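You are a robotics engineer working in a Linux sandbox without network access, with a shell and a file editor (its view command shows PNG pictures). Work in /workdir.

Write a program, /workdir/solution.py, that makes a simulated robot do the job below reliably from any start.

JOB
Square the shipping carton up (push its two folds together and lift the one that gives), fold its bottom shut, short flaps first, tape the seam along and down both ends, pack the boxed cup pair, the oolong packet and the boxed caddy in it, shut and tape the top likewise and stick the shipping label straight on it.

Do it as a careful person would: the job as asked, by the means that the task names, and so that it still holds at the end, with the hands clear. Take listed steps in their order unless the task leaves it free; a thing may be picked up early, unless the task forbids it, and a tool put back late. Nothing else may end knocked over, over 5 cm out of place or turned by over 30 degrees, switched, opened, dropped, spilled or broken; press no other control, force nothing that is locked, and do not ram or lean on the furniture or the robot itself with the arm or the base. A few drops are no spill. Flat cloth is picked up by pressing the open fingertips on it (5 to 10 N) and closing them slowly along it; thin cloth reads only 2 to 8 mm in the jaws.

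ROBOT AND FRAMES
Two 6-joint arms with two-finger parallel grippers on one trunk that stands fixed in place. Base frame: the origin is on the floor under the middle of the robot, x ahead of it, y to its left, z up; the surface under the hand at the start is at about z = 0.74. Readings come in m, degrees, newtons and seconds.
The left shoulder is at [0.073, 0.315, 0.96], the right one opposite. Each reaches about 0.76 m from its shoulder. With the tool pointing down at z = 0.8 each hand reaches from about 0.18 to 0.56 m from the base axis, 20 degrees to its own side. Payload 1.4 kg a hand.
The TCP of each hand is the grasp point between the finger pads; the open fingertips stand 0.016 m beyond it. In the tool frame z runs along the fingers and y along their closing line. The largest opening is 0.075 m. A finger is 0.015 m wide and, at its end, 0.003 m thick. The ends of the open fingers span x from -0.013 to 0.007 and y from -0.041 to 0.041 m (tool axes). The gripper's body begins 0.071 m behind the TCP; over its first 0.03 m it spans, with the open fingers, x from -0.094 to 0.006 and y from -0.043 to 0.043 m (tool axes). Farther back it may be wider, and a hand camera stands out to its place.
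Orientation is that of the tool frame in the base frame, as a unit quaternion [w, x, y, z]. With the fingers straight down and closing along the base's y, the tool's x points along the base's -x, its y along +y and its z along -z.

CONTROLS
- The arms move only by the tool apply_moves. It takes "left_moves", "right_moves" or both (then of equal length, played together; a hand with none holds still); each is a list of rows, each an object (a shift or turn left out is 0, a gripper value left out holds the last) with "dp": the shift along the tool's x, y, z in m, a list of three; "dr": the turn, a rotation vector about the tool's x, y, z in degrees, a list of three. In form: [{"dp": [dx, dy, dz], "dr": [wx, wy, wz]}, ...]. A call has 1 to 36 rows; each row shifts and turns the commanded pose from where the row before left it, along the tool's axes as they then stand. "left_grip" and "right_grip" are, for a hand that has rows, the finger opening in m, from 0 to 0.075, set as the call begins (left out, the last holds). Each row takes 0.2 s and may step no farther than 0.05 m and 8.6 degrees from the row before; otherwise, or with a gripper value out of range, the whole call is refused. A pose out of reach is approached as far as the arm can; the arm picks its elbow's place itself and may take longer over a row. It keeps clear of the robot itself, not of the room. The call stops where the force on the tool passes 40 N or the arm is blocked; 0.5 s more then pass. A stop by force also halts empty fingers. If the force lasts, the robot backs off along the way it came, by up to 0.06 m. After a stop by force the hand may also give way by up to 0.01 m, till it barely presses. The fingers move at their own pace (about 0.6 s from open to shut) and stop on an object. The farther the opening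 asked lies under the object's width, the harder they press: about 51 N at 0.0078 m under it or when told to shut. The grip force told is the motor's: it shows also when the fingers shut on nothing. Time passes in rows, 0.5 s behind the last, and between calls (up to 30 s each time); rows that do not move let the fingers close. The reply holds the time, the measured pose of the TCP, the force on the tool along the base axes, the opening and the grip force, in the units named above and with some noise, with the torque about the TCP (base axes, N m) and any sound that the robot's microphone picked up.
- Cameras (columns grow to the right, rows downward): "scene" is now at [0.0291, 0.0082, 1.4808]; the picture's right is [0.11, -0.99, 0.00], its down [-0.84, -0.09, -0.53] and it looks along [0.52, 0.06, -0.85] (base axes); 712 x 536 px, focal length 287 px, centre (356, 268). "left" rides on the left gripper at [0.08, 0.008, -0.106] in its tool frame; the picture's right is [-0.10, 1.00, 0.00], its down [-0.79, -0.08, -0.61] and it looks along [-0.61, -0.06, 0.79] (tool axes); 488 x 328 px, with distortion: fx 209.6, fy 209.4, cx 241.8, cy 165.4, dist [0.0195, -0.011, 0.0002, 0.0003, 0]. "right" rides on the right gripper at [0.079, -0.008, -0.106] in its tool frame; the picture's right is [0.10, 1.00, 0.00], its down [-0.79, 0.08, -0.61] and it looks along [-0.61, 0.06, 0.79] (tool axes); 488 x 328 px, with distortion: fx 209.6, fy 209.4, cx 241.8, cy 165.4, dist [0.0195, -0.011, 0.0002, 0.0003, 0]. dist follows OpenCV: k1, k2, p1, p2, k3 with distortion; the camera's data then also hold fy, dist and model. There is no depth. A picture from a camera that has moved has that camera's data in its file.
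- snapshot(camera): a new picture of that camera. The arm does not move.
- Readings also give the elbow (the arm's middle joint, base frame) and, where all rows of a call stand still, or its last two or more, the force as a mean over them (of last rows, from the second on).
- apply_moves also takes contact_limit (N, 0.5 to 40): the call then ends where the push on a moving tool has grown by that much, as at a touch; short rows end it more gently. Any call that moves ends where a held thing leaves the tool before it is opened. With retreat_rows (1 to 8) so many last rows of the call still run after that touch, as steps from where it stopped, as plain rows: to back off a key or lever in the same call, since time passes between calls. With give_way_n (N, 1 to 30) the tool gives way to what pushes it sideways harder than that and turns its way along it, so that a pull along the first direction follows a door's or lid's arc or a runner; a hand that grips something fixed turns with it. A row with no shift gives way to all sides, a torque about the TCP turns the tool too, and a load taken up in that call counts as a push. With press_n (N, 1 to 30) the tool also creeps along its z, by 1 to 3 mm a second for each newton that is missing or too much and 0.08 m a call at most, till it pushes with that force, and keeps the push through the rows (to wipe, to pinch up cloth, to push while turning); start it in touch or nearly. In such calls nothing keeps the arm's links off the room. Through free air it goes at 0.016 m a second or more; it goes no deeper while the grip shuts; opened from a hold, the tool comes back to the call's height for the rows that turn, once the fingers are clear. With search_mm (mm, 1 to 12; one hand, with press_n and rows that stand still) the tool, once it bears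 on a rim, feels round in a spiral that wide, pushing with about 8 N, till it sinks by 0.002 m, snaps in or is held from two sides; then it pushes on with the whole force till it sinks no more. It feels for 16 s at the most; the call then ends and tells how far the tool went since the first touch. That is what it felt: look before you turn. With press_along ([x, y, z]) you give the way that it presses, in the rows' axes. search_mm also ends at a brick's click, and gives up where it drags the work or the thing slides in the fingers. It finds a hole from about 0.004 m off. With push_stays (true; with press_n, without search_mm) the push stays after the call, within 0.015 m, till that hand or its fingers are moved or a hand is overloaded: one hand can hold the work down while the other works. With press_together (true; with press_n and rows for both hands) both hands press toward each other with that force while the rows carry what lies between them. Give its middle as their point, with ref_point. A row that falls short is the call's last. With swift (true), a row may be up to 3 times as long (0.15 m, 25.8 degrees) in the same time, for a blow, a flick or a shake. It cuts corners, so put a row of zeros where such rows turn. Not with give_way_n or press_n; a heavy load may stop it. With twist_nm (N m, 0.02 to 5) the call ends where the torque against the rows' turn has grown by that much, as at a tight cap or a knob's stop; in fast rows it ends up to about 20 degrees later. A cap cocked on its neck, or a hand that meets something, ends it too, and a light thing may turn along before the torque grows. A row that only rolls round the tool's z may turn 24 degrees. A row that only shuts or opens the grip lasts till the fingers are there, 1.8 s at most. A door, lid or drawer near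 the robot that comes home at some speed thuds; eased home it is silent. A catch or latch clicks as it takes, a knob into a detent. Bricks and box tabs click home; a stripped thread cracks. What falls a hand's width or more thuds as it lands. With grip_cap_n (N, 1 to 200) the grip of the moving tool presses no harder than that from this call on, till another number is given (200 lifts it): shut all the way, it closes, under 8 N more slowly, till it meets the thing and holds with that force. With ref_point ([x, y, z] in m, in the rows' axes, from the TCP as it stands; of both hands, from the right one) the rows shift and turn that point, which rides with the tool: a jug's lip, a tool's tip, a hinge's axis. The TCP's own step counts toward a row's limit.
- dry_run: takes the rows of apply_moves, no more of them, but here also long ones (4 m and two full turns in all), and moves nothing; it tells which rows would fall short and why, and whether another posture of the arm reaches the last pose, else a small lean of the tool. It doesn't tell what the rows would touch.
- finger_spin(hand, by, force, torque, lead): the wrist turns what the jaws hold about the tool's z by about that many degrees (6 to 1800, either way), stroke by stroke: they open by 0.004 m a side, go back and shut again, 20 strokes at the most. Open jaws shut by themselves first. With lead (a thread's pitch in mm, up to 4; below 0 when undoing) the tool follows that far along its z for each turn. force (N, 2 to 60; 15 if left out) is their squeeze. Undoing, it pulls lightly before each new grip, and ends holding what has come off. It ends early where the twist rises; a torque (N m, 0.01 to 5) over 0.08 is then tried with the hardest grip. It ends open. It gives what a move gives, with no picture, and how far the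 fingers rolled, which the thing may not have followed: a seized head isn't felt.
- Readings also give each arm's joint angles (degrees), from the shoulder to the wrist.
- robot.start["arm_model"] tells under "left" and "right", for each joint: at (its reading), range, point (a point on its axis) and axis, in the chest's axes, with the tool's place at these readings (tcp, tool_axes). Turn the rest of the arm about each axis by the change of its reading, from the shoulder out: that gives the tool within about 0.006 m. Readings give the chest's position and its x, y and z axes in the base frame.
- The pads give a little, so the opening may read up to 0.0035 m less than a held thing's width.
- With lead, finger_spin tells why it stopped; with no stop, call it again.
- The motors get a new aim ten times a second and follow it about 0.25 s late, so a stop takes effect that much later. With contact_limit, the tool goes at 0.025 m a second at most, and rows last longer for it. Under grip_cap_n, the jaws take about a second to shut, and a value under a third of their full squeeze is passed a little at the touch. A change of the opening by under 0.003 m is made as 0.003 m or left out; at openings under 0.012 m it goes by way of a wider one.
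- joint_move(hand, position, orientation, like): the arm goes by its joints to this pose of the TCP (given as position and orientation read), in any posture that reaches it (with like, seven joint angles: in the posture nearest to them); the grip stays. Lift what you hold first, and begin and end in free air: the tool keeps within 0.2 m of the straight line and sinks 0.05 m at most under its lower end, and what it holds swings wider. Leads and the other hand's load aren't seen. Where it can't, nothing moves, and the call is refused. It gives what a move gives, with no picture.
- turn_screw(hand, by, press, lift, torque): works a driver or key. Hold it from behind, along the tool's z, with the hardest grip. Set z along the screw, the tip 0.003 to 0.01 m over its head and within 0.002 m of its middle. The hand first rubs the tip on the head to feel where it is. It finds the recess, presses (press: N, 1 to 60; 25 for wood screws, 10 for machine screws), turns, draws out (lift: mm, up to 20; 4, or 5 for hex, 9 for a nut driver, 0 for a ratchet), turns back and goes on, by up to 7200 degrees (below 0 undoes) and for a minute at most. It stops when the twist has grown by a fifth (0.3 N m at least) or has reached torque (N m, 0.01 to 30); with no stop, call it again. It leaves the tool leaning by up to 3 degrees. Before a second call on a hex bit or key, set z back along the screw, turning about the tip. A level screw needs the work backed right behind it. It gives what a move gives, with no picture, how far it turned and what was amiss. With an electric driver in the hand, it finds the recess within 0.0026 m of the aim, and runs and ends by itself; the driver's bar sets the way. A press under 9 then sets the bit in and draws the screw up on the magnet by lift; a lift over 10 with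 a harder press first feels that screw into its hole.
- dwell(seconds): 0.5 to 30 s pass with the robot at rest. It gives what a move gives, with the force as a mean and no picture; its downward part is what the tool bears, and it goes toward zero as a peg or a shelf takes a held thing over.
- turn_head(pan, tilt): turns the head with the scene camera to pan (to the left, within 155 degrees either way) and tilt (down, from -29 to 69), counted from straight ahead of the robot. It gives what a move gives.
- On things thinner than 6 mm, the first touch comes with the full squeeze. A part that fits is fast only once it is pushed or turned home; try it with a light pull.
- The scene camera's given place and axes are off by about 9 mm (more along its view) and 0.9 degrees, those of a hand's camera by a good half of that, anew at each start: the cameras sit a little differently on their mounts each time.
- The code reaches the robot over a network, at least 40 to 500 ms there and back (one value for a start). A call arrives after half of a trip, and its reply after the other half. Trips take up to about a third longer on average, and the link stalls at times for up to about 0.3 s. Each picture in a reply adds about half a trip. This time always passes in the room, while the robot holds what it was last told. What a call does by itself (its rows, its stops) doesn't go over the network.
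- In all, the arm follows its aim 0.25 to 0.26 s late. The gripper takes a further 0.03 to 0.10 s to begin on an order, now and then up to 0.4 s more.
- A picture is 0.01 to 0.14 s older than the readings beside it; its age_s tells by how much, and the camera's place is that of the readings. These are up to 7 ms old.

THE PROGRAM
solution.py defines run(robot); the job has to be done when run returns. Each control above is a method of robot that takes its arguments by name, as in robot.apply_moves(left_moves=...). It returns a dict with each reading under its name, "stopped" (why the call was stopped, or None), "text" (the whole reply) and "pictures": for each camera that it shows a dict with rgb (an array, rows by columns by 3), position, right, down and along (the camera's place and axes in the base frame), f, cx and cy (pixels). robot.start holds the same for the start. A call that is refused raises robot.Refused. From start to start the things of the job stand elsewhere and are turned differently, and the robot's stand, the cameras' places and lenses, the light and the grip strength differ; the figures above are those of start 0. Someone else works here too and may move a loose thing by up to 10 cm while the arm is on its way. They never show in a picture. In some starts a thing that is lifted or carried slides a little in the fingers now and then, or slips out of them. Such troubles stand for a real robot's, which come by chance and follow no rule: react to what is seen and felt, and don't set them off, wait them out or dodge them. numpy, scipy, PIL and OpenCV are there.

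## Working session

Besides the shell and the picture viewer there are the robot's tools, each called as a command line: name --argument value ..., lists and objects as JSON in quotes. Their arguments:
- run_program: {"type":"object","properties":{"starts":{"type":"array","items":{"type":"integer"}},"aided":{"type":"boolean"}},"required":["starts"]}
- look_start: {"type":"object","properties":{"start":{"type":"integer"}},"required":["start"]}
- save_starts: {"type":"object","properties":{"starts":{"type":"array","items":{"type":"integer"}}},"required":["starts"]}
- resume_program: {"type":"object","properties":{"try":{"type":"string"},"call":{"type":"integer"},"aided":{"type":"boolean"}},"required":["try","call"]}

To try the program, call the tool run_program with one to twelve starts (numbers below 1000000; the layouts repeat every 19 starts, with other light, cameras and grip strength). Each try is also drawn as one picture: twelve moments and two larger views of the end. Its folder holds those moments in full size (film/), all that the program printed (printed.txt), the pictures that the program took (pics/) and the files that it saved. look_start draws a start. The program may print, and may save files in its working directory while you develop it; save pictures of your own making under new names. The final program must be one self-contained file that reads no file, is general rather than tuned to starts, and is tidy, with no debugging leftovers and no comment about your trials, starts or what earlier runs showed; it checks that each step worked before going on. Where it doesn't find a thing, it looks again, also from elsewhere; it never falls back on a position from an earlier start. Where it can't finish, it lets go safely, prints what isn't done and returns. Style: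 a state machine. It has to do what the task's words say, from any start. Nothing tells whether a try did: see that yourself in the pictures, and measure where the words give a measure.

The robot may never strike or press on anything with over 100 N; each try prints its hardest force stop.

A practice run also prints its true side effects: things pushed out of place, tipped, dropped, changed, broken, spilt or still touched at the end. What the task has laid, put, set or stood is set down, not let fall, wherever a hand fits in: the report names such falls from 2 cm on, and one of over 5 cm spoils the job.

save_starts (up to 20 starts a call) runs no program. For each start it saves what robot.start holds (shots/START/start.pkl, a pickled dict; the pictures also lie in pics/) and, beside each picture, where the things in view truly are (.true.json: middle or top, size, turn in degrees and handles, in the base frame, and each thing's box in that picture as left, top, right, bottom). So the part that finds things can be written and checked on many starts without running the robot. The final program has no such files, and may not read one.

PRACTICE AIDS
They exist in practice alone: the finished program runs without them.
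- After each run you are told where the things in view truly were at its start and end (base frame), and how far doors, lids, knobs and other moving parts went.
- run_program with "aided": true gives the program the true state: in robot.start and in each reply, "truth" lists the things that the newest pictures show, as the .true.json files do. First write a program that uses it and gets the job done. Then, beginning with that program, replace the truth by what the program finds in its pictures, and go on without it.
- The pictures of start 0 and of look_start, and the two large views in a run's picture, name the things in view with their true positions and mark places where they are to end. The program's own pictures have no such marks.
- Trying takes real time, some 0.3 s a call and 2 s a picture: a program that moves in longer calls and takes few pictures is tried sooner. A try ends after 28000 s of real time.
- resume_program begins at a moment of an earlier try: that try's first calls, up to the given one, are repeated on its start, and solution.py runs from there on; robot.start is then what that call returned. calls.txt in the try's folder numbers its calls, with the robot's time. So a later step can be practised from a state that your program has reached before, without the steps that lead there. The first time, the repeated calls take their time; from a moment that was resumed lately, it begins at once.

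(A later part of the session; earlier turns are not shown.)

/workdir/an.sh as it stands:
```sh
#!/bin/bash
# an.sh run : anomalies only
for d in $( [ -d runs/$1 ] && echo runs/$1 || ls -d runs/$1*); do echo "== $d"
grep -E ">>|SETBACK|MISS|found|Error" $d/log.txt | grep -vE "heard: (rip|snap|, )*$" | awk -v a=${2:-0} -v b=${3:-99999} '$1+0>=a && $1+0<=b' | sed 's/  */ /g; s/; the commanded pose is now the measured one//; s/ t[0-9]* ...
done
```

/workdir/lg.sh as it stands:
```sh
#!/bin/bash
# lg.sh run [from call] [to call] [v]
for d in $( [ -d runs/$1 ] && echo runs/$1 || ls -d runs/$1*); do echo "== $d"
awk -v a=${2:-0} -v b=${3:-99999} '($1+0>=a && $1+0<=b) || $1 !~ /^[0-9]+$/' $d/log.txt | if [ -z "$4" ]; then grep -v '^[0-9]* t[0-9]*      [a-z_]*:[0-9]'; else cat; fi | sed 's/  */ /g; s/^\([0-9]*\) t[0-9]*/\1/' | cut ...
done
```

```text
truly, at the start (base frame, m): shipping carton middle [0.314, 0.033, 0.742], turned -90.0 degrees; boxed cup pair middle [0.307, 0.403, 0.759], turned -68.0 degrees; shipping carton inside top [0.272, 0.033, 0.813], turned -90.0 degrees; oolong packet middle [0.216, 0.206, 0.757], turned -74.0 degrees; boxed caddy middle [0.419, 0.283, 0.76], turned 53.0 degrees; shipping label middle [0.537, -0.267, 0.815], turned -90.0 degrees; shipping carton back bottom flap middle [0.23, -0.107, 0.751], turned to 0.0 degrees (shut 90.0, open 0.0); shipping carton back wall middle [0.313, -0.107, 0.751], turned to 178.0 degrees (shut 90.0, open 0.0); shipping carton front bottom flap middle [0.23, 0.033, 0.742], turned to 0.0 degrees (shut 90.0, open 0.0); shipping carton left bottom flap middle [0.234, 0.063, 0.748], turned to 0.0 degrees (shut 90.0, open 0.0); shipping carton left wall middle [0.314, 0.063, 0.748], turned to 2.0 degrees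 (shut 90.0, open 0.0); shipping carton back top flap middle [0.397, -0.107, 0.751], turned to 0.0 degrees (shut 90.0, open 0.0); shipping carton front top flap middle [0.398, 0.033, 0.742], turned to 0.0 degrees (shut 90.0, open 0.0); shipping carton left top flap middle [0.394, 0.063, 0.748], turned to 0.0 degrees (shut 90.0, open 0.0); carton leaflet middle [0.559, 0.095, 0.886], turned -88.0 degrees; red tape gun middle [0.323, -0.274, 0.769], turned 2.0 degrees
truly, at the end (base frame, m): shipping carton middle [0.425, -0.054, 0.79], turned -86.0 degrees; shipping label middle [0.313, -0.058, 0.84], turned 5.0 degrees; tasting cup middle [0.14, -0.5, 0.754], turned 90.0 degrees; tasting cup middle [0.22, -0.5, 0.754], turned 90.0 degrees; millstone lid middle [0.245, 0.51, 0.752], turned 90.0 degrees; tasting cup middle [0.3, -0.5, 0.754], turned 90.0 degrees; tasting cup middle [0.14, -0.58, 0.754], turned 90.0 degrees; tasting cup middle [0.22, -0.58, 0.754], turned 90.0 degrees; infuser basket middle [0.235, 0.6, 0.758], turned 90.0 degrees; millstone bowl middle [0.375, 0.524, 0.771], turned -30.0 degrees; red tape gun middle [0.33, -0.272, 0.769], turned 2.0 degrees; tasting cup middle [0.3, -0.58, 0.754], turned 90.0 degrees; little teapot middle [0.389, -0.543, 0.765], turned -82.0 degrees; crank handle middle [0.235, 0.679, 0.77], turned 90.0 degrees; shipping carton right wall middle [0.361, -0.161, 0.79], turned to 89.9 degrees (shut 90.0, open 0.0); shipping carton right top flap middle [0.359, -0.125, 0.834], turned to 89.8 degrees (shut 90.0, open 0.0)
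truly, parts that move: shipping carton back bottom flap turns from 90 (shut) to 0 (open) degrees: 0 at the start, 0 to 90.3 on the way, 90 at the end; shipping carton back wall turns from 90 (shut) to 0 (open) degrees: 178 at the start, 45 to 178 on the way, 90.1 at the end; shipping carton front bottom flap turns from 90 (shut) to 0 (open) degrees: 0 at the start, 0 to 90.3 on the way, 90 at the end; shipping carton left bottom flap turns from 90 (shut) to 0 (open) degrees: 0 at the start, 0 to 105.6 on the way, 89.7 at the end; shipping carton left wall turns from 90 (shut) to 0 (open) degrees: 2 at the start, 2 to 135 on the way, 89.9 at the end; shipping carton back top flap turns from 90 (shut) to 0 (open) degrees: 0 at the start, 0 to 90.4 on the way, 90.2 at the end; shipping carton front top flap turns from 90 (shut) to 0 (open) degrees: 0 at the start, -4.2 to 90.3 on the way, 90.1 at the end; shipping carton left top flap turns from 90 (shut) to 0 (open) degrees: 0 at the start, 0 to 101.4 on the way, 89.8 at the end
squaring the carton: what the right hand held has slipped out
squaring the carton: the carton has not opened
the carton is packed, taped and labelled

start 52: the program ran to its end; ended at 515 s after 262 calls; force stops 0; side effects: none; picture: runs/084_start52/film.png
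truly, at the start (base frame, m): shipping carton middle [0.324, 0.212, 0.742], turned -60.0 degrees; boxed cup pair middle [0.287, 0.46, 0.759], turned -79.0 degrees; shipping carton inside top [0.287, 0.191, 0.813], turned -60.0 degrees; oolong packet middle [0.381, 0.47, 0.757], turned 79.0 degrees; boxed caddy middle [0.541, 0.418, 0.76], turned 18.0 degrees; shipping label middle [0.577, -0.243, 0.815], turned -89.0 degrees; shipping carton back bottom flap middle [0.321, 0.049, 0.751], turned to 0.0 degrees (shut 90.0, open 0.0); shipping carton back wall middle [0.394, 0.091, 0.751], turned to 178.0 degrees (shut 90.0, open 0.0); shipping carton front bottom flap middle [0.251, 0.17, 0.742], turned to 0.0 degrees (shut 90.0, open 0.0); shipping carton left bottom flap middle [0.239, 0.198, 0.748], turned to 0.0 degrees (shut 90.0, open 0.0); millstone lid middle [0.295, 0.61, 0.752], turned 90.0 degrees; shipping carton left top flap middle [0.378, 0.278, 0.748], turned to 0.0 degrees (shut 90.0, open 0.0); red tape gun middle [0.379, -0.19, 0.769], turned 0.0 degrees; shipping carton left wall middle [0.309, 0.238, 0.748], turned to 2.0 degrees (shut 90.0, open 0.0); shipping carton back top flap middle [0.466, 0.133, 0.751], turned to 0.0 degrees (shut 90.0, open 0.0); millstone bowl middle [0.425, 0.624, 0.771], turned -30.0 degrees
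truly, at the end (base frame, m): shipping carton middle [0.349, 0.304, 0.742], turned -76.0 degrees; boxed cup pair middle [0.474, 0.495, 0.759], turned 120.0 degrees; oolong packet middle [0.357, 0.518, 0.757], turned 120.0 degrees; boxed caddy middle [0.541, 0.418, 0.76], turned 18.0 degrees; shipping label middle [0.577, -0.243, 0.815], turned -89.0 degrees; shipping carton left bottom flap middle [0.251, 0.362, 0.811], turned to -0.0 degrees (shut 90.0, open 0.0); shipping carton left wall middle [0.329, 0.382, 0.811], turned to 71.7 degrees (shut 90.0, open 0.0); shipping carton back bottom flap middle [0.278, 0.241, 0.878], turned to 0.0 degrees (shut 90.0, open 0.0); shipping carton back wall middle [0.36, 0.262, 0.878], turned to 108.3 degrees (shut 90.0, open 0.0); tasting cup middle [0.19, -0.4, 0.754], turned 90.0 degrees; tasting cup middle [0.27, -0.4, 0.754], turned 90.0 degrees; tasting cup middle [0.19, -0.48, 0.754], turned 90.0 degrees; shipping carton left top flap middle [0.406, 0.401, 0.811], turned to 1.3 degrees (shut 90.0, open 0.0); tasting cup middle [0.27, -0.48, 0.754], turned 90.0 degrees; shipping carton back top flap middle [0.441, 0.283, 0.879], turned to -0.2 degrees (shut 90.0, open 0.0); shipping carton front bottom flap middle [0.267, 0.283, 0.742], turned to 0.6 degrees (shut 90.0, open 0.0)
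truly, parts that move: shipping carton back bottom flap turns from 90 (shut) to 0 (open) degrees: 0 at the start, 0 to 0 on the way, 0 at the end; shipping carton back wall turns from 90 (shut) to 0 (open) degrees: 178 at the start, 58.3 to 178 on the way, 108.3 at the end; shipping carton front bottom flap turns from 90 (shut) to 0 (open) degrees: 0 at the start, 0 to 0.8 on the way, 0.6 at the end; shipping carton left bottom flap turns from 90 (shut) to 0 (open) degrees: 0 at the start, 0 to 0 on the way, -0 at the end; shipping carton left top flap turns from 90 (shut) to 0 (open) degrees: 0 at the start, 0 to 2.9 on the way, 1.3 at the end; shipping carton left wall turns from 90 (shut) to 0 (open) degrees: 2 at the start, 2 to 121.7 on the way, 71.7 at the end; shipping carton back top flap turns from 90 (shut) to 0 (open) degrees: 0 at the start, -0.2 to 0 on the way, -0.2 at the end; shipping carton front top flap turns from 90 (shut) to 0 (open) degrees: 0 at the start, 0 to 0.6 on the way, 0.6 at the end
squaring the carton: a pose is out of the right arm's reach
squaring the carton: a pose is out of the right arm's reach
squaring the carton: a pose is out of the right arm's reach
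squaring the carton: a pose is out of the right arm's reach
not done: squaring the carton, folding the bottom, taping the bottom, packing, folding the top, taping the top, labelling, putting the tape gun back

start 53: the program ran to its end; ended at 1503 s after 791 calls; force stops 0; side effects: none; picture: runs/084_start53/film.png
truly, at the start (base frame, m): shipping carton middle [0.402, 0.172, 0.742], turned -78.0 degrees; boxed cup pair middle [0.343, 0.381, 0.759], turned 157.0 degrees; shipping carton inside top [0.361, 0.163, 0.813], turned -78.0 degrees; oolong packet middle [0.322, 0.499, 0.757], turned -164.0 degrees; boxed caddy middle [0.521, 0.469, 0.76], turned -132.0 degrees; shipping label middle [0.633, -0.228, 0.815], turned -89.0 degrees; shipping carton back bottom flap middle [0.35, 0.017, 0.751], turned to 0.0 degrees (shut 90.0, open 0.0); shipping carton back wall middle [0.432, 0.035, 0.751], turned to 178.0 degrees (shut 90.0, open 0.0); shipping carton front bottom flap middle [0.32, 0.154, 0.742], turned to 0.0 degrees (shut 90.0, open 0.0); shipping carton left bottom flap middle [0.317, 0.184, 0.748], turned to 0.0 degrees (shut 90.0, open 0.0); shipping carton left wall middle [0.395, 0.201, 0.748], turned to 2.0 degrees (shut 90.0, open 0.0); red tape gun middle [0.427, -0.182, 0.769], turned 2.0 degrees; shipping carton back top flap middle [0.513, 0.053, 0.751], turned to 0.0 degrees (shut 90.0, open 0.0); shipping carton left top flap middle [0.473, 0.218, 0.748], turned to 0.0 degrees (shut 90.0, open 0.0); shipping carton front top flap middle [0.484, 0.19, 0.742], turned to 0.0 degrees (shut 90.0, open 0.0); carton leaflet middle [0.655, 0.138, 0.886], turned -87.0 degrees
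truly, at the end (base frame, m): shipping carton middle [0.51, 0.034, 0.79], turned -84.0 degrees; shipping label middle [0.401, 0.028, 0.84], turned 6.0 degrees; tasting cup middle [0.24, -0.4, 0.754], turned 90.0 degrees; tasting cup middle [0.24, -0.48, 0.754], turned 90.0 degrees; tasting cup middle [0.32, -0.4, 0.754], turned 90.0 degrees; tasting cup middle [0.32, -0.48, 0.754], turned 90.0 degrees; tasting cup middle [0.4, -0.4, 0.754], turned 90.0 degrees; tasting cup middle [0.4, -0.48, 0.754], turned 90.0 degrees; millstone lid middle [0.345, 0.61, 0.752], turned 90.0 degrees; little teapot middle [0.489, -0.444, 0.765], turned -82.0 degrees; red tape gun middle [0.431, -0.18, 0.769], turned 1.0 degrees; lined presentation box middle [0.33, -0.7, 0.759], turned -90.0 degrees; shipping carton left wall middle [0.428, 0.128, 0.79], turned to 90.1 degrees (shut 90.0, open 0.0); little teapot lid middle [0.495, -0.56, 0.754], turned 90.0 degrees; millstone bowl middle [0.475, 0.624, 0.771], turned -30.0 degrees; shipping carton left top flap middle [0.431, 0.092, 0.834], turned to 89.8 degrees (shut 90.0, open 0.0)
truly, parts that move: shipping carton back bottom flap turns from 90 (shut) to 0 (open) degrees: 0 at the start, 0 to 90.3 on the way, 90 at the end; shipping carton back wall turns from 90 (shut) to 0 (open) degrees: 178 at the start, 45 to 178 on the way, 89.9 at the end; shipping carton front bottom flap turns from 90 (shut) to 0 (open) degrees: 0 at the start, 0 to 90.3 on the way, 90 at the end; shipping carton left bottom flap turns from 90 (shut) to 0 (open) degrees: 0 at the start, 0 to 106.3 on the way, 89.7 at the end; shipping carton left wall turns from 90 (shut) to 0 (open) degrees: 2 at the start, 2 to 135 on the way, 90.1 at the end; shipping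 carton back top flap turns from 90 (shut) to 0 (open) degrees: 0 at the start, -0.1 to 90.4 on the way, 90.1 at the end; shipping carton left top flap turns from 90 (shut) to 0 (open) degrees: 0 at the start, 0 to 101.3 on the way, 89.8 at the end; shipping carton front top flap turns from 90 (shut) to 0 (open) degrees: 0 at the start, -4.3 to 90.3 on the way, 90.1 at the end
the carton is packed, taped and labelled

start 54: the program ran to its end; ended at 698 s after 430 calls; force stops 0; side effects: none; picture: runs/084_start54/film.png
truly, at the start (base frame, m): shipping carton middle [0.313, 0.048, 0.742], turned -106.0 degrees; boxed cup pair middle [0.254, 0.289, 0.759], turned 83.0 degrees; shipping carton inside top [0.273, 0.06, 0.813], turned -106.0 degrees; oolong packet middle [0.356, 0.345, 0.757], turned 109.0 degrees; boxed caddy middle [0.406, 0.223, 0.76], turned -2.0 degrees; shipping label middle [0.532, -0.317, 0.815], turned -94.0 degrees; shipping carton back wall middle [0.275, -0.086, 0.751], turned to 178.0 degrees (shut 90.0, open 0.0); shipping carton back bottom flap middle [0.195, -0.064, 0.751], turned to 0.0 degrees (shut 90.0, open 0.0); shipping carton back top flap middle [0.356, -0.109, 0.751], turned to 0.0 degrees (shut 90.0, open 0.0); shipping carton front bottom flap middle [0.233, 0.071, 0.742], turned to 0.0 degrees (shut 90.0, open 0.0); shipping carton left wall middle [0.322, 0.077, 0.748], turned to 2.0 degrees (shut 90.0, open 0.0); shipping carton left bottom flap middle [0.245, 0.099, 0.748], turned to 0.0 degrees (shut 90.0, open 0.0); shipping carton front top flap middle [0.394, 0.025, 0.742], turned to 0.0 degrees (shut 90.0, open 0.0); shipping carton left top flap middle [0.398, 0.055, 0.748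], turned to 0.0 degrees (shut 90.0, open 0.0); carton leaflet middle [0.551, 0.131, 0.886], turned -86.0 degrees; red tape gun middle [0.332, -0.294, 0.769], turned -1.0 degrees
truly, at the end (base frame, m): shipping carton middle [0.336, 0.074, 0.742], turned -92.0 degrees; boxed cup pair middle [0.412, 0.356, 0.759], turned 30.0 degrees; shipping carton inside top [0.294, 0.076, 0.813], turned -92.0 degrees; oolong packet middle [0.452, 0.459, 0.757], turned 90.0 degrees; boxed caddy middle [0.351, 0.439, 0.76], turned 90.0 degrees; shipping label middle [0.532, -0.317, 0.816], turned -94.0 degrees; tasting cup middle [0.22, -0.5, 0.754], turned 90.0 degrees; millstone lid middle [0.245, 0.51, 0.752], turned 90.0 degrees; tasting cup middle [0.14, -0.5, 0.754], turned 90.0 degrees; tasting cup middle [0.3, -0.5, 0.754], turned 90.0 degrees; millstone bowl middle [0.375, 0.524, 0.771], turned -30.0 degrees; tasting cup middle [0.22, -0.58, 0.754], turned 90.0 degrees; infuser basket middle [0.235, 0.6, 0.758], turned 90.0 degrees; red tape gun middle [0.339, -0.293, 0.769], turned 0.0 degrees; tasting cup middle [0.14, -0.58, 0.754], turned 90.0 degrees; tasting cup middle [0.3, -0.58, 0.754], turned 90.0 degrees
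truly, parts that move: shipping carton back wall turns from 90 (shut) to 0 (open) degrees: 178 at the start, 178 to 178 on the way, 178 at the end; shipping carton back bottom flap turns from 90 (shut) to 0 (open) degrees: 0 at the start, 0 to 0 on the way, 0 at the end; shipping carton back top flap turns from 90 (shut) to 0 (open) degrees: 0 at the start, 0 to 0 on the way, 0 at the end; shipping carton front bottom flap turns from 90 (shut) to 0 (open) degrees: 0 at the start, 0 to 0.1 on the way, 0.1 at the end; shipping carton left wall turns from 90 (shut) to 0 (open) degrees: 2 at the start, 2 to 2 on the way, 2 at the end; shipping carton left bottom flap turns from 90 (shut) to 0 (open) degrees: 0 at the start, 0 to 0 on the way, 0 at the end; shipping carton front top flap turns from 90 (shut) to 0 (open) degrees: 0 at the start, 0 to 0 on the way, 0 at the end; shipping carton left top flap turns from 90 (shut) to 0 (open) degrees: 0 at the start, 0 to 0 on the way, 0 at the end
squaring the carton: what the left hand held has slipped out
squaring the carton: what the left hand held has slipped out
squaring the carton: there is no room for this work
squaring the carton: there is no room for this work
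squaring the carton: there is no room for this work
squaring the carton: there is no room for this work
not done: squaring the carton, folding the bottom, taping the bottom, packing, folding the top, taping the top, labelling, putting the tape gun back

start 55: the program ran to its end; ended at 1887 s after 869 calls; force stops 0; side effects: none; picture: runs/084_start55/film.png
truly, at the start (base frame, m): shipping carton middle [0.385, 0.075, 0.742], turned -90.0 degrees; boxed cup pair middle [0.258, 0.332, 0.759], turned 117.0 degrees; shipping carton inside top [0.343, 0.075, 0.813], turned -90.0 degrees; oolong packet middle [0.493, 0.249, 0.757], turned 159.0 degrees; boxed caddy middle [0.468, 0.356, 0.76], turned -118.0 degrees; shipping label middle [0.578, -0.335, 0.815], turned -90.0 degrees; shipping carton back bottom flap middle [0.301, -0.065, 0.751], turned to 0.0 degrees (shut 90.0, open 0.0); shipping carton front bottom flap middle [0.301, 0.075, 0.742], turned to 0.0 degrees (shut 90.0, open 0.0); shipping carton back wall middle [0.385, -0.065, 0.751], turned to 178.0 degrees (shut 90.0, open 0.0); shipping carton left bottom flap middle [0.305, 0.105, 0.748], turned to 0.0 degrees (shut 90.0, open 0.0); shipping carton left wall middle [0.385, 0.105, 0.748], turned to 2.0 degrees (shut 90.0, open 0.0); shipping carton back top flap middle [0.469, -0.065, 0.751], turned to 0.0 degrees (shut 90.0, open 0.0); shipping carton front top flap middle [0.469, 0.075, 0.742], turned to 0.0 degrees (shut 90.0, open 0.0); shipping carton left top flap middle [0.465, 0.105, 0.748], turned to 0.0 degrees (shut 90.0, open 0.0); millstone lid middle [0.295, 0.51, 0.752], turned 90.0 degrees; red tape gun middle [0.379, -0.29, 0.769], turned 0.0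 degrees
truly, at the end (base frame, m): shipping carton middle [0.472, -0.074, 0.79], turned -86.0 degrees; shipping label middle [0.359, -0.078, 0.84], turned 4.0 degrees; tasting cup middle [0.19, -0.5, 0.754], turned 90.0 degrees; tasting cup middle [0.27, -0.5, 0.754], turned 90.0 degrees; millstone lid middle [0.295, 0.51, 0.752], turned 90.0 degrees; tasting cup middle [0.35, -0.5, 0.754], turned 90.0 degrees; tasting cup middle [0.19, -0.58, 0.754], turned 90.0 degrees; tasting cup middle [0.27, -0.58, 0.754], turned 90.0 degrees; infuser basket middle [0.285, 0.6, 0.758], turned 90.0 degrees; red tape gun middle [0.381, -0.289, 0.769], turned 0.0 degrees; millstone bowl middle [0.425, 0.524, 0.771], turned -30.0 degrees; tasting cup middle [0.35, -0.58, 0.754], turned 90.0 degrees; little teapot middle [0.439, -0.544, 0.765], turned -82.0 degrees; shipping carton right wall middle [0.408, -0.181, 0.79], turned to 89.9 degrees (shut 90.0, open 0.0); shipping carton right top flap middle [0.406, -0.145, 0.834], turned to 89.8 degrees (shut 90.0, open 0.0); shipping carton back top flap middle [0.365, -0.082, 0.838], turned to 90.1 degrees (shut 90.0, open 0.0)
truly, parts that move: shipping carton back bottom flap turns from 90 (shut) to 0 (open) degrees: 0 at the start, 0 to 90.3 on the way, 90 at the end; shipping carton front bottom flap turns from 90 (shut) to 0 (open) degrees: 0 at the start, 0 to 90.3 on the way, 90 at the end; shipping carton back wall turns from 90 (shut) to 0 (open) degrees: 178 at the start, 45 to 178 on the way, 90.1 at the end; shipping carton left bottom flap turns from 90 (shut) to 0 (open) degrees: 0 at the start, 0 to 106 on the way, 89.7 at the end; shipping carton left wall turns from 90 (shut) to 0 (open) degrees: 2 at the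 start, 2 to 135 on the way, 89.9 at the end; shipping carton back top flap turns from 90 (shut) to 0 (open) degrees: 0 at the start, -0.1 to 90.3 on the way, 90.1 at the end; shipping carton front top flap turns from 90 (shut) to 0 (open) degrees: 0 at the start, -5.2 to 90.3 on the way, 90.1 at the end; shipping carton left top flap turns from 90 (shut) to 0 (open) degrees: 0 at the start, 0 to 101.3 on the way, 89.8 at the end
squaring the carton: the oolong packet is not where it was
the carton is packed, taped and labelled

start 56: the program ran to its end; ended at 1433 s after 817 calls; force stops 0; side effects: none; picture: runs/084_start56/film.png
truly, at the start (base frame, m): shipping carton middle [0.379, 0.051, 0.742], turned -82.0 degrees; boxed cup pair middle [0.408, 0.252, 0.759], turned -29.0 degrees; shipping carton inside top [0.337, 0.046, 0.813], turned -82.0 degrees; oolong packet middle [0.519, 0.371, 0.757], turned 176.0 degrees; boxed caddy middle [0.375, 0.407, 0.76], turned -20.0 degrees; shipping label middle [0.578, -0.335, 0.815], turned -90.0 degrees; shipping carton back bottom flap middle [0.314, -0.099, 0.751], turned to 0.0 degrees (shut 90.0, open 0.0); shipping carton back wall middle [0.398, -0.088, 0.751], turned to 178.0 degrees (shut 90.0, open 0.0); shipping carton front bottom flap middle [0.296, 0.04, 0.742], turned to 0.0 degrees (shut 90.0, open 0.0); shipping carton left bottom flap middle [0.296, 0.07, 0.748], turned to 0.0 degrees (shut 90.0, open 0.0); shipping carton back top flap middle [0.481, -0.077, 0.751], turned to 0.0 degrees (shut 90.0, open 0.0); shipping carton left wall middle [0.375, 0.081, 0.748], turned to 2.0 degrees (shut 90.0, open 0.0); red tape gun middle [0.381, -0.252, 0.769], turned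 1.0 degrees; shipping carton front top flap middle [0.462, 0.062, 0.742], turned to 0.0 degrees (shut 90.0, open 0.0); shipping carton left top flap middle [0.455, 0.091, 0.748], turned to 0.0 degrees (shut 90.0, open 0.0); carton leaflet middle [0.618, 0.074, 0.886], turned -92.0 degrees
truly, at the end (base frame, m): shipping carton middle [0.47, -0.044, 0.79], turned -85.0 degrees; shipping label middle [0.362, -0.056, 0.84], turned 6.0 degrees; tasting cup middle [0.19, -0.5, 0.754], turned 90.0 degrees; tasting cup middle [0.27, -0.5, 0.754], turned 90.0 degrees; millstone lid middle [0.295, 0.51, 0.752], turned 90.0 degrees; tasting cup middle [0.19, -0.58, 0.754], turned 90.0 degrees; tasting cup middle [0.35, -0.5, 0.754], turned 90.0 degrees; tasting cup middle [0.27, -0.58, 0.754], turned 90.0 degrees; infuser basket middle [0.285, 0.6, 0.758], turned 90.0 degrees; millstone bowl middle [0.425, 0.524, 0.771], turned -30.0 degrees; tasting cup middle [0.35, -0.58, 0.754], turned 90.0 degrees; red tape gun middle [0.385, -0.251, 0.769], turned 1.0 degrees; little teapot middle [0.439, -0.544, 0.765], turned -82.0 degrees; shipping carton right wall middle [0.407, -0.151, 0.79], turned to 90.0 degrees (shut 90.0, open 0.0); shipping carton right top flap middle [0.404, -0.116, 0.834], turned to 89.8 degrees (shut 90.0, open 0.0); parts holder middle [0.285, 0.725, 0.757], turned -90.0 degrees
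truly, parts that move: shipping carton back bottom flap turns from 90 (shut) to 0 (open) degrees: 0 at the start, 0 to 90.3 on the way, 90 at the end; shipping carton back wall turns from 90 (shut) to 0 (open) degrees: 178 at the start, 45 to 178 on the way, 90 at the end; shipping carton front bottom flap turns from 90 (shut) to 0 (open) degrees: 0 at the start, 0 to 90.3 on the way, 90 at the end; shipping carton left bottom flap turns from 90 (shut) to 0 (open) degrees: 0 at the start, 0 to 106.3 on the way, 89.7 at the end; shipping carton back top flap turns from 90 (shut) to 0 (open) degrees: 0 at the start, -0.3 to 90.3 on the way, 90.1 at the end; shipping carton left wall turns from 90 (shut) to 0 (open) degrees: 2 at the start, 2 to 135 on the way, 90 at the end; shipping carton front top flap turns from 90 (shut) to 0 (open) degrees: 0 at the start, -4.1 to 90.3 on the way, 90.1 at the end; shipping carton left top flap turns from 90 (shut) to 0 (open) degrees: 0 at the start, 0 to 101.4 on the way, 89.8 at the end
the carton is packed, taped and labelled
```

```bash
cd /workdir; N=12 ./an.sh 084
```

```text
== runs/084_start40
147 >> take/carry stopped in row 4 (left hand): the held thing left the tool
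147 SETBACK square what the left hand held has slipped out
157 found oolong packet at [306 342 757] 120 | err [-1 -0 0] yaw 0 tilt 0
312 >> fold_flaps/fold_bottom stopped in row 4 (left hand): the held thing left the tool
== runs/084_start41
256 >> fold_flaps/fold_bottom stopped in row 4 (left hand): the held thing left the tool
632 >> fold_flaps/fold_top stopped in row 4 (right hand): the held thing left the tool
646 >> fold_flaps/fold_top stopped in row 3 (right hand): the arm was blocked (hand on something outside)
654 >> push_flap/fold_flaps stopped in row 4 (right hand): the arm was blocked (hand on something outside)
793 SETBACK label the label has stayed on the feeder
801 found carton at [405 55 790] 5 [90 90 90 88 85 90 89 86 86] | err [-1 -0 0] true [90 ? ? ? ? 90 ? ? ?]
== runs/084_start44
215 SETBACK square the carton is not square
223 found carton at [342 53 813] -3 [82 0 2 -5 2 2 1 0 -1] | err [0 -4 -0] true [80 -0 ? ? ? ? ? ? ?] tilt 0
629 SETBACK pack the boxed caddy is not in the hand
641 found boxed caddy at [303 315 760] 61 | err [1 -0 0] yaw -0 tilt 0
775 >> tape_seam/tape_top stopped in row 3 (left hand): the arm was blocked (hand on something outside)
== runs/084_start46
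281 >> fold_flaps/fold_bottom stopped in row 4 (left hand): the held thing left the tool
419 SETBACK tape_bottom tape is missing on the left end
426 found carton at [407 -64 860] 53 [92 87 90 88 88 -1 -5 1 -1] | err [3 -3 1] true [? ? ? ? ? ? ? ? ?] tilt 90
503 SETBACK tape_bottom tape is missing on the left end
512 found carton at [411 -62 860] 53 [91 87 90 88 88 -1 -12 1 -2] | err [3 -2 1] true [? ? ? ? ? ? ? ? ?] tilt 90
939 SETBACK tape_top tape is missing on the left end
947 found carton at [404 -63 790] 53 [90 90 90 87 85 89 88 88 87] | err [-2 -0 0] yaw 0.0 true [90 ? ? ? ? ? ? 90 ?] tilt 90
== runs/084_start49
233 >> fold_flaps/fold_bottom stopped in row 4 (left hand): the held thing left the tool
633 >> tape_seam/tape_top stopped in row 20 (right hand): the arm was blocked
== runs/084_start50
135 MISS look_round/drag m0.28 n47 moved [0 0 0] boxed cup pair at [269 180 759] 90 | err [-24 9 0] yaw 0 tilt 0
136 found boxed cup pair at [293 172 759] 90 | err [-0 1 0] yaw -0 tilt 0
136 SETBACK square there is no room to set the boxed cup pair down
144 found carton at [330 -95 746] 0 [2 0 0 0 0 0 0 0 0] | err [-0 0 -0] yaw -0.0 true [? ? ? 0 ? ? ? ? ?] tilt 0
213 >> meet_folds/pop_open the right forearm leant on something, up to 13 N
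232 SETBACK square the carton has not opened
240 found carton at [355 -22 752] 8 [7 3 -1 3 5 2 3 5 2] | err [-2 1 -0] true [? ? ? ? ? ? ? ? ?] tilt 0
250 >> meet_folds/pop_open the right forearm leant on something, up to 7 N
340 >> fold_flaps/fold_bottom stopped in row 4 (left hand): the held thing left the tool
782 SETBACK tape_top there is no room for this work
790 found carton at [376 -183 790] 44 [87 89 86 89 87 87 88 53 51] | err [-1 1 0] yaw -0.2 true [88 ? ? ? ? ? 89 53 ?] tilt 90
== runs/084_start51
70 >> put/carry stopped in row 5 (right hand): the held thing left the tool
70 SETBACK square what the right hand held has slipped out
80 found tape gun at [491 -323 769] -0 | err [0 -1 0] [1 0 0] yaw 0 tilt 0
218 SETBACK square the carton has not opened
226 found carton at [341 2 746] -2 [2 0 0 0 0 0 0 0 0] | err [0 0 -0] true [? ? ? ? ? ? ? ? ?] tilt 0
305 >> fold_flaps/fold_bottom stopped in row 4 (left hand): the held thing left the tool
== runs/084_start52
179 SETBACK square a pose is out of the right arm's reach
187 found carton at [334 235 809] 13 [68 2 1 0 1 1 1 -2 2] | err [-0 3 -1] yaw 0.4 true [72 -0 ? 0 ? 1 ? ? ?] tilt 0
199 SETBACK square a pose is out of the right arm's reach
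206 found carton at [331 277 808] 10 [67 4 -4 -3 1 -5 2 -2 -3] | err [1 6 -2] yaw -2.1 true [72 -0 ? 0 ? 1 ? -0 ?] tilt 0
216 SETBACK square a pose is out of the right arm's reach
223 found carton at [338 291 808] 13 [67 4 -3 -5 -0 -3 1 -3 -5] | err [1 6 -2] yaw -1.0 true [72 -0 ? 0 1 1 ? -0 ?] tilt 0
232 SETBACK square a pose is out of the right arm's reach
239 found carton at [339 291 808] 13 [67 3 -4 -6 1 -4 1 -3 -5] | err [-0 5 -2] yaw -1.5 true [72 -0 ? 0 1 1 ? -0 ?] tilt 0
== runs/084_start53
256 >> fold_flaps/fold_bottom stopped in row 4 (left hand): the held thing left the tool
== runs/084_start54
110 >> take/carry stopped in row 4 (left hand): the held thing left the tool
110 SETBACK square what the left hand held has slipped out
120 found oolong packet at [352 346 757] 108 | err [-1 1 0] yaw 0 tilt 0
157 MISS look_round/drag m0.26 n39 moved [0 0 0] boxed cup pair at [283 291 759] 83 | err [-30 1 0] yaw 0 tilt 0
158 found boxed cup pair at [313 290 759] 83 | err [0 0 0] yaw 0 tilt 0
242 >> take/carry stopped in row 4 (left hand): the held thing left the tool
242 SETBACK square what the left hand held has slipped out
252 found boxed cup pair at [404 364 759] 31 | err [-1 2 0] yaw 0 tilt 0
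366 SETBACK square there is no room for this work
374 found carton at [324 6 746] -2 [2 0 0 0 0 0 0 0 0] | err [0 0 -0] true [? ? ? ? ? ? ? ? ?] tilt 0
377 SETBACK square there is no room for this work
385 found carton at [324 6 746] -2 [2 0 0 0 0 0 0 0 0] | err [0 0 -0] true [? ? ? ? ? ? ? ? ?] tilt 0
== runs/084_start55
126 MISS approach/take m0.00 n96 moved [0 0 0] oolong packet at [483 249 757] 160 | err [-17 -97 0] yaw -1 tilt 0
126 SETBACK square the oolong packet is not where it was
134 found oolong packet at [500 347 757] 162 | err [0 0 0] yaw 1 tilt 0
659 >> fold_flaps/fold_top stopped in row 4 (right hand): the held thing left the tool
== runs/084_start56
95 >> put/carry the left forearm leant on something, up to 7 N
213 >> fold_flaps/fold_bottom stopped in row 4 (left hand): the held thing left the tool
605 >> fold_flaps/fold_top stopped in row 4 (right hand): the held thing left the tool
```

```bash
cd /workdir && ./lg.sh 084_start52 0 180 | cut -c1-170 | grep -v CHECK | grep -v "see look_round" | tail -22;  ./lg.sh 084_start52 150 180 v | cut -c1-170 | tail -28; ./lg.sh 084_start54 0 366 | grep -E "slide to|carry|READY|SETB|carton at|gauge" | cut -c1-120
```

```text
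59 carry tape gun to [406 -362 769] -50
62 see approach:1738/take m0.91 n113 moved [-1 -2 0] tape gun at [507 -238 769] 0 | err [-0 0 0] [0 0 0] yaw -0 tilt 0
70 hold take:1789/carry m0.98 n64 w22 [4 -1 3] [-0 -2 1] tape gun at [519 -232 796] 1 | err [1 -1 2] [1 -1 5] yaw -0 tilt 0
73 hold put:1801/carry m1.00 n37 w22 [-4 -0 1] [0 -2 1] tape gun at [407 -356 794] -48 | err [0 3 1] [-0 2 6] yaw 1 tilt 1
80 see put:1809/carry m0.87 n97 moved [3 -4 0] tape gun at [409 -366 769] -50 | err [-1 -1 0] [0 -0 0] yaw -0 tilt 0
80 carry boxed cup pair to [460 500 759] -60
83 see approach:1738/take m0.98 n125 moved [1 1 0] boxed cup pair at [272 463 759] 101 | err [0 1 0] yaw -1 tilt 0
91 hold take:1789/carry m1.00 n82 w54 [0 -0 -1] [0 -0 0] boxed cup pair at [273 463 790] 101 | err [1 0 1] yaw 1 tilt 0
94 hold put:1801/carry m1.00 n85 w54 [0 0 -1] [-1 -1 -0] boxed cup pair at [459 498 786] -61 | err [1 0 -1] yaw 0 tilt 1
101 see put:1809/carry m1.00 n101 moved [-0 -2 0] boxed cup pair at [460 498 759] -60 | err [1 0 0] yaw -0 tilt 0
101 carry oolong packet to [340 520 757] 120
104 see approach:1738/take m1.00 n79 moved [1 1 0] oolong packet at [367 473 757] 80 | err [1 1 0] yaw 1 tilt 0
112 hold take:1789/carry m1.00 n84 w49 [-1 -1 -1] [0 0 -0] oolong packet at [369 474 788] 80 | err [0 -1 1] yaw 1 tilt 0
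115 hold put:1801/carry m0.99 n88 w49 [0 -0 -1] [-0 0 0] oolong packet at [338 519 786] 120 | err [-0 0 -1] yaw -0 tilt 0
122 see put:1809/carry m1.00 n86 moved [0 -2 0] oolong packet at [340 518 757] 120 | err [-1 1 0] yaw -0 tilt 0
122 slide to [360 115 0] 8
126 see approach:1738/slide m0.99 n399 moved [1 -0 0] carton at [345 154 746] 30 [2 0 0 0 0 0 0 0 0] | err [1 -0 -0] yaw -0.1 true [2 0 -0 0 0 0 ? 0 0] tilt 0
139 slide to [360 115 0] 8
143 see approach:1738/slide m0.98 n442 moved [1 -0 0] carton at [360 123 746] 11 [2 0 0 0 0 0 0 0 0] | err [1 -0 -0] yaw -0.3 true [2 0 0 0 0 0 ? 0 0] tilt 0
155 READY squaring [359 123 0] 11 ease 0.1
159 see approach:1738/meet_folds m0.96 n390 moved [-0 -0 0] carton at [359 122 746] 11 [2 0 0 0 0 0 0 0 0] | err [-0 -0 -0] yaw 0.1 true [2 0 0 0 0 0 ? 0 0] tilt 0
179 SETBACK square a pose is out of the right arm's reach
153 CHECK square 0 prepare:1941/square
154 look_round:1728/prepare 
155 see look_round:1731/prepare m0.95 n171 moved [-1 8 0] carton at [359 123 746] 11 [2 0 0 0 0 0 0 0 0] | err [-0 0 -0] true [2 0 ? ? ? ? ? ? ?] tilt 0
155 READY squaring [359 123 0] 11 ease 0.1
156 approach:1736/meet_folds l[309 302 774] e[-10 -4 -4] [-0 2 -0] F[-1 -0 1] w0 r[393 -72 781] e[-1 -1 -2] [-0 0 -0] F[-3 -1 1] w0
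159 see approach:1738/meet_folds m0.96 n390 moved [-0 -0 0] carton at [359 122 746] 11 [2 0 0 0 0 0 0 0 0] | err [-0 -0 -0] yaw 0.1 true [2 0 0 0 0 0 ? 0 0] tilt 0
160 approach:1741/meet_folds l[311 302 775] e[-8 -3 -3] [-0 2 -0] F[0 1 -1] w0
161 approach:1742/meet_folds l[325 308 778] e[6 2 0] [0 -1 -0] F[-0 -0 -2] w0
162 meet_folds:2157/pop_open l[327 309 753] e[8 3 0] [0 -1 -0] F[0 0 1] w0 r[395 -71 760] e[0 1 2] [0 -0 0] F[-2 -1 1] w0
163 meet_folds:2158/pop_open l[329 310 750] e[10 5 -3] [1 -2 -0] F[-2 -1 6] w0
164 meet_folds:2163/pop_open l[330 311 750] e[10 5 -3] [1 -2 -0] F[-2 -1 7] w0 r[391 -62 758] e[-1 -1 1] [0 0 0] F[2 -1 -1] w0
165 meet_folds:2169/pop_open l[330 311 750] e[10 5 -3] [1 -2 -0] F[-2 -1 7] w0 r[392 -53 758] e[-0 -2 2] [0 0 -0] F[1 -1 1] w0
166 meet_folds:2170/pop_open l[329 309 750] e[10 3 -2] [1 -2 -0] F[-2 1 8] w0 r[391 -51 758] e[-1 1 2] [0 0 -0] F[0 -6 -0] w0
167 squeeze:2137/lift l[329 308 750] e[-0 -1 -0] [-0 0 -0] F[-4 5 7] w0 r[384 -50 769] e[-7 -1 -4] [0 2 0] F[2 -8 -1] w0
168 squeeze:2137/lift l[329 307 751] e[-0 -1 0] [-1 1 -0] F[-5 9 8] w0 r[383 -49 770] e[-8 0 -3] [0 2 0] F[4 -12 -2] w0
169 squeeze:2137/lift l[328 307 751] e[-1 -2 1] [-1 1 -0] F[-4 12 8] w0 r[382 -48 772] e[-8 1 -3] [0 2 0] F[4 -15 -1] w0
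170 squeeze:2137/lift l[329 308 751] e[0 -1 0] [-1 1 -0] F[-4 10 7] w0 r[385 -46 784] e[-4 0 -4] [0 1 -0] F[5 -12 -0] w0
171 squeeze:2137/lift l[329 308 751] e[0 -1 0] [-1 1 -0] F[-4 7 8] w0 r[384 -41 803] e[-5 -0 -3] [0 1 0] F[5 -11 -1] w0
172 squeeze:2137/lift l[330 309 750] e[0 -0 -0] [-0 1 -0] F[-4 5 8] w0 r[383 -24 835] e[-3 5 7] [2 1 1] F[1 -7 2] w0
173 squeeze:2137/lift l[330 310 750] e[1 1 -0] [-0 1 -0] F[-2 2 8] w0 r[380 -7 857] e[-3 3 3] [2 0 1] F[1 -6 1] w0
174 squeeze:2137/lift l[330 310 750] e[1 1 -1] [0 1 -0] F[-3 -0 7] w0 r[375 21 879] e[-2 2 2] [1 1 0] F[-1 -2 -1] w0
175 squeeze:2137/raise_walls l[330 310 750] e[1 2 -1] [0 1 -0] F[-2 -1 7] w0 r[376 61 883] e[-3 1 0] [1 0 0] F[-2 -3 0] w35
176 squeeze:2137/raise_walls l[330 310 750] e[1 2 -1] [0 1 -0] F[-2 1 7] w0 r[368 97 885] e[-3 0 -3] [0 1 0] F[-3 -4 1] w35
177 squeeze:2137/raise_walls l[330 310 750] e[1 2 -1] [0 1 -0] F[-3 1 6] w0 r[366 132 876] e[3 -11 -6] [-2 1 -1] F[-4 -8 1] w35
178 raise_walls:2208/square l[328 344 761] e[4 6 -1] [1 -0 0] F[0 -0 -3] w0 r[359 157 866] e[0 -4 -9] [-2 0 -0] F[-3 -4 3] w35
179 raise_walls:2209/square l[310 415 895] e[6 1 8] [1 -2 -0] F[-0 -1 -0] w0 r[357 157 866] e[-2 -4 -9] [-2 1 -0] F[-2 -3 3] w35
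179 SETBACK square a pose is out of the right arm's reach
180 attempt:2067/back_off r[357 157 866] e[-2 -4 -9] [-2 1 -0] F[-3 -2 3] w35
53 gauge [-10 2 0] 0.2 offsets [-0.2 0.1 -0.2 1.3 0.3 0.9] [ 0.1 0. 0.1 -1.4 -0.7 -3.8]
53 carton at [284 -18 746] -16 [2 0 0 0 0 0 0 0 0] | err [0 0 -0] yaw -0.1 true [2 0 -0 0 0 0 -0 0 0] tilt 0 m0.97
56 see look_round:1731/square m0.99 n124 moved [-0 -0 0] carton at [284 -18 746] -15 [2 0 0 0 0 0 0 0 0]
59 see look_round:1731/prepare m0.99 n124 moved [0 -0 0] carton at [284 -18 746] -15 [2 0 0 0 0 0 0 0 0]
59 carry tape gun to [347 -492 769] -64
70 hold take:1789/carry m0.96 n74 w22 [0 -5 2] [-2 -2 -1] tape gun at [472 -349 781] -1 | err [1 -2 1] [-0 -1 4] yaw -1 
73 hold put:1801/carry m0.98 n58 w22 [-2 -1 2] [-0 0 1] tape gun at [348 -489 802] -63 | err [-1 0 4] [-1 0 6] yaw 0 til
80 see put:1809/carry m0.85 n123 moved [1 2 0] tape gun at [347 -490 769] -66 | err [-1 1 0] [-1 1 0] yaw 0 tilt 0
80 carry boxed caddy to [340 440 760] -90
91 hold take:1789/carry m1.00 n92 w54 [-1 -1 1] [0 1 -0] boxed caddy at [394 227 791] 178 | err [-0 1 1] yaw 0 tilt 0
94 hold put:1801/carry m1.00 n92 w54 [1 0 -1] [-0 -1 -0] boxed caddy at [335 440 788] -90 | err [-1 0 0] yaw -0 tilt 0
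101 see put:1809/carry m1.00 n91 moved [-1 1 0] boxed caddy at [339 441 760] -90 | err [-1 -0 0] yaw -0 tilt 0
101 carry oolong packet to [440 460 757] 90
110 >> take:1788/carry stopped in row 4 (left hand): the held thing left the tool; the commanded pose is now the measure
110 SETBACK square what the left hand held has slipped out
119 see look_round:1731/square m1.00 n122 moved [-0 0 0] carton at [284 -18 746] -15 [2 0 0 0 0 0 0 0 0] | err [-0 -0 -0
123 see look_round:1731/prepare m1.00 n123 moved [0 -0 0] carton at [284 -18 746] -15 [2 0 0 0 0 0 0 0 0] | err [-0 -0 -
123 carry oolong packet to [440 460 757] 90
134 hold take:1789/carry m0.98 n83 w49 [-0 -1 -1] [-0 -1 -0] oolong packet at [355 345 787] 108 | err [-0 -0 -1] yaw -1 
137 hold put:1801/carry m0.97 n78 w49 [-0 -0 0] [-0 -0 1] oolong packet at [439 460 787] 90 | err [-0 0 -1] yaw -0 tilt 
144 see put:1809/carry m0.86 n112 moved [-1 1 0] oolong packet at [439 461 757] 90 | err [-1 -0 0] yaw -1 tilt 0
157 see look_round:1731/drag m0.99 n123 moved [0 0 0] carton at [284 -18 746] -15 [2 0 0 0 0 0 0 0 0] | err [-0 -0 -0] t
158 carry boxed cup pair to [380 360 759] 60
169 hold take:1789/carry m0.94 n88 w54 [-0 0 0] [-0 -2 -0] boxed cup pair at [312 289 790] 83 | err [-1 -0 0] yaw 0 tilt
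172 hold put:1801/carry m0.99 n93 w54 [-1 0 1] [-0 1 -0] boxed cup pair at [378 359 788] 59 | err [-1 -0 1] yaw 0 tilt 0
179 see put:1809/carry m0.84 n105 moved [6 10 0] boxed cup pair at [386 370 759] 60 | err [5 11 0] yaw 0 tilt 0
179 slide to [330 10 0] 0
183 see approach:1738/slide m0.96 n382 moved [1 0 0] carton at [285 -18 746] -16 [2 0 0 0 0 0 0 0 0] | err [0 0 -0] yaw 
196 see look_round:1731/prepare m1.00 n134 moved [-8 -5 0] carton at [322 5 746] -4 [2 0 0 0 0 0 0 0 0] | err [-1 -0 -0]
196 carry boxed cup pair to [400 360 759] 30
207 hold take:1789/carry m0.95 n106 w54 [-1 -0 -0] [-1 -2 -0] boxed cup pair at [380 360 790] 60 | err [0 -0 -0] yaw -1 
210 hold put:1801/carry m0.96 n109 w54 [-0 -1 0] [1 -0 1] boxed cup pair at [394 360 786] 30 | err [-1 1 -1] yaw -0 tilt
217 see put:1809/carry m0.99 n69 moved [0 0 0] boxed cup pair at [400 360 759] 30 | err [-0 0 0] yaw -0 tilt 0
217 slide to [330 10 0] 0
221 see approach:1738/slide m0.98 n381 moved [0 -0 0] carton at [322 4 746] -4 [2 0 0 0 0 0 0 0 0] | err [-0 -0 -0] yaw 
233 see look_round:1731/prepare m1.00 n136 moved [-7 -5 0] carton at [323 5 746] -4 [2 0 0 0 0 0 0 0 0] | err [-0 -0 -0]
233 carry boxed cup pair to [400 360 759] 30
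242 >> take:1788/carry stopped in row 4 (left hand): the held thing left the tool; the commanded pose is now the measure
242 SETBACK square what the left hand held has slipped out
251 see look_round:1731/square m1.00 n138 moved [0 -0 0] carton at [323 5 746] -4 [2 0 0 0 0 0 0 0 0]
255 see look_round:1731/prepare m1.00 n138 moved [-0 -0 0] carton at [323 5 746] -4 [2 0 0 0 0 0 0 0 0]
255 carry boxed cup pair to [400 360 759] 30
266 hold take:1789/carry m0.95 n112 w54 [0 -1 -1] [1 -1 1] boxed cup pair at [405 364 789] 31 | err [-2 1 0] yaw 1 tilt 
269 hold put:1801/carry m0.95 n113 w54 [-0 -0 0] [1 -0 0] boxed cup pair at [396 360 788] 32 | err [-1 2 0] yaw 2 tilt 1
276 see put:1809/carry m1.00 n61 moved [-0 -0 0] boxed cup pair at [400 360 759] 30 | err [-2 1 0] yaw 0 tilt 0
276 slide to [330 10 0] 0
280 see approach:1738/slide m0.98 n378 moved [0 -0 0] carton at [323 5 746] -4 [2 0 0 0 0 0 0 0 0] | err [0 -0 -0] yaw 0
292 see look_round:1731/prepare m1.00 n136 moved [-7 -4 0] carton at [323 6 746] -3 [2 0 0 0 0 0 0 0 0] | err [-0 -0 -0]
292 carry boxed cup pair to [400 360 759] 30
303 hold take:1789/carry m0.95 n115 w54 [1 1 -1] [2 -2 1] boxed cup pair at [398 360 786] 31 | err [-2 1 1] yaw 2 tilt 0
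306 hold put:1801/carry m0.97 n116 w54 [0 -0 0] [1 -0 0] boxed cup pair at [398 359 789] 32 | err [-2 2 -0] yaw 2 tilt 1
313 see put:1809/carry m1.00 n71 moved [-0 -2 0] boxed cup pair at [400 358 759] 30 | err [0 1 0] yaw -0 tilt 0
313 slide to [330 10 0] 0
317 see approach:1738/slide m0.98 n376 moved [0 -0 0] carton at [323 5 746] -3 [2 0 0 0 0 0 0 0 0] | err [0 -0 -0] yaw -
329 see look_round:1731/prepare m1.00 n134 moved [-7 -4 0] carton at [323 6 746] -2 [2 0 0 0 0 0 0 0 0] | err [-0 -0 -0]
329 carry boxed cup pair to [400 360 759] 30
340 hold take:1789/carry m0.92 n110 w54 [0 -0 -1] [1 -2 1] boxed cup pair at [399 359 789] 31 | err [-1 1 0] yaw 1 tilt 
343 hold put:1801/carry m0.93 n111 w54 [0 -0 -0] [1 -0 1] boxed cup pair at [399 361 789] 32 | err [-2 2 0] yaw 2 tilt 0
350 see put:1809/carry m0.99 n70 moved [0 -1 0] boxed cup pair at [400 359 759] 30 | err [-0 1 0] yaw -0 tilt 0
350 slide to [330 10 0] 0
354 see approach:1738/slide m0.98 n383 moved [-0 -0 0] carton at [323 6 746] -3 [2 0 0 0 0 0 0 0 0] | err [0 -0 -0] yaw 
366 see look_round:1731/prepare m1.00 n135 moved [-6 -4 0] carton at [324 6 746] -2 [2 0 0 0 0 0 0 0 0] | err [0 0 -0] t
366 SETBACK square there is no room for this work
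```

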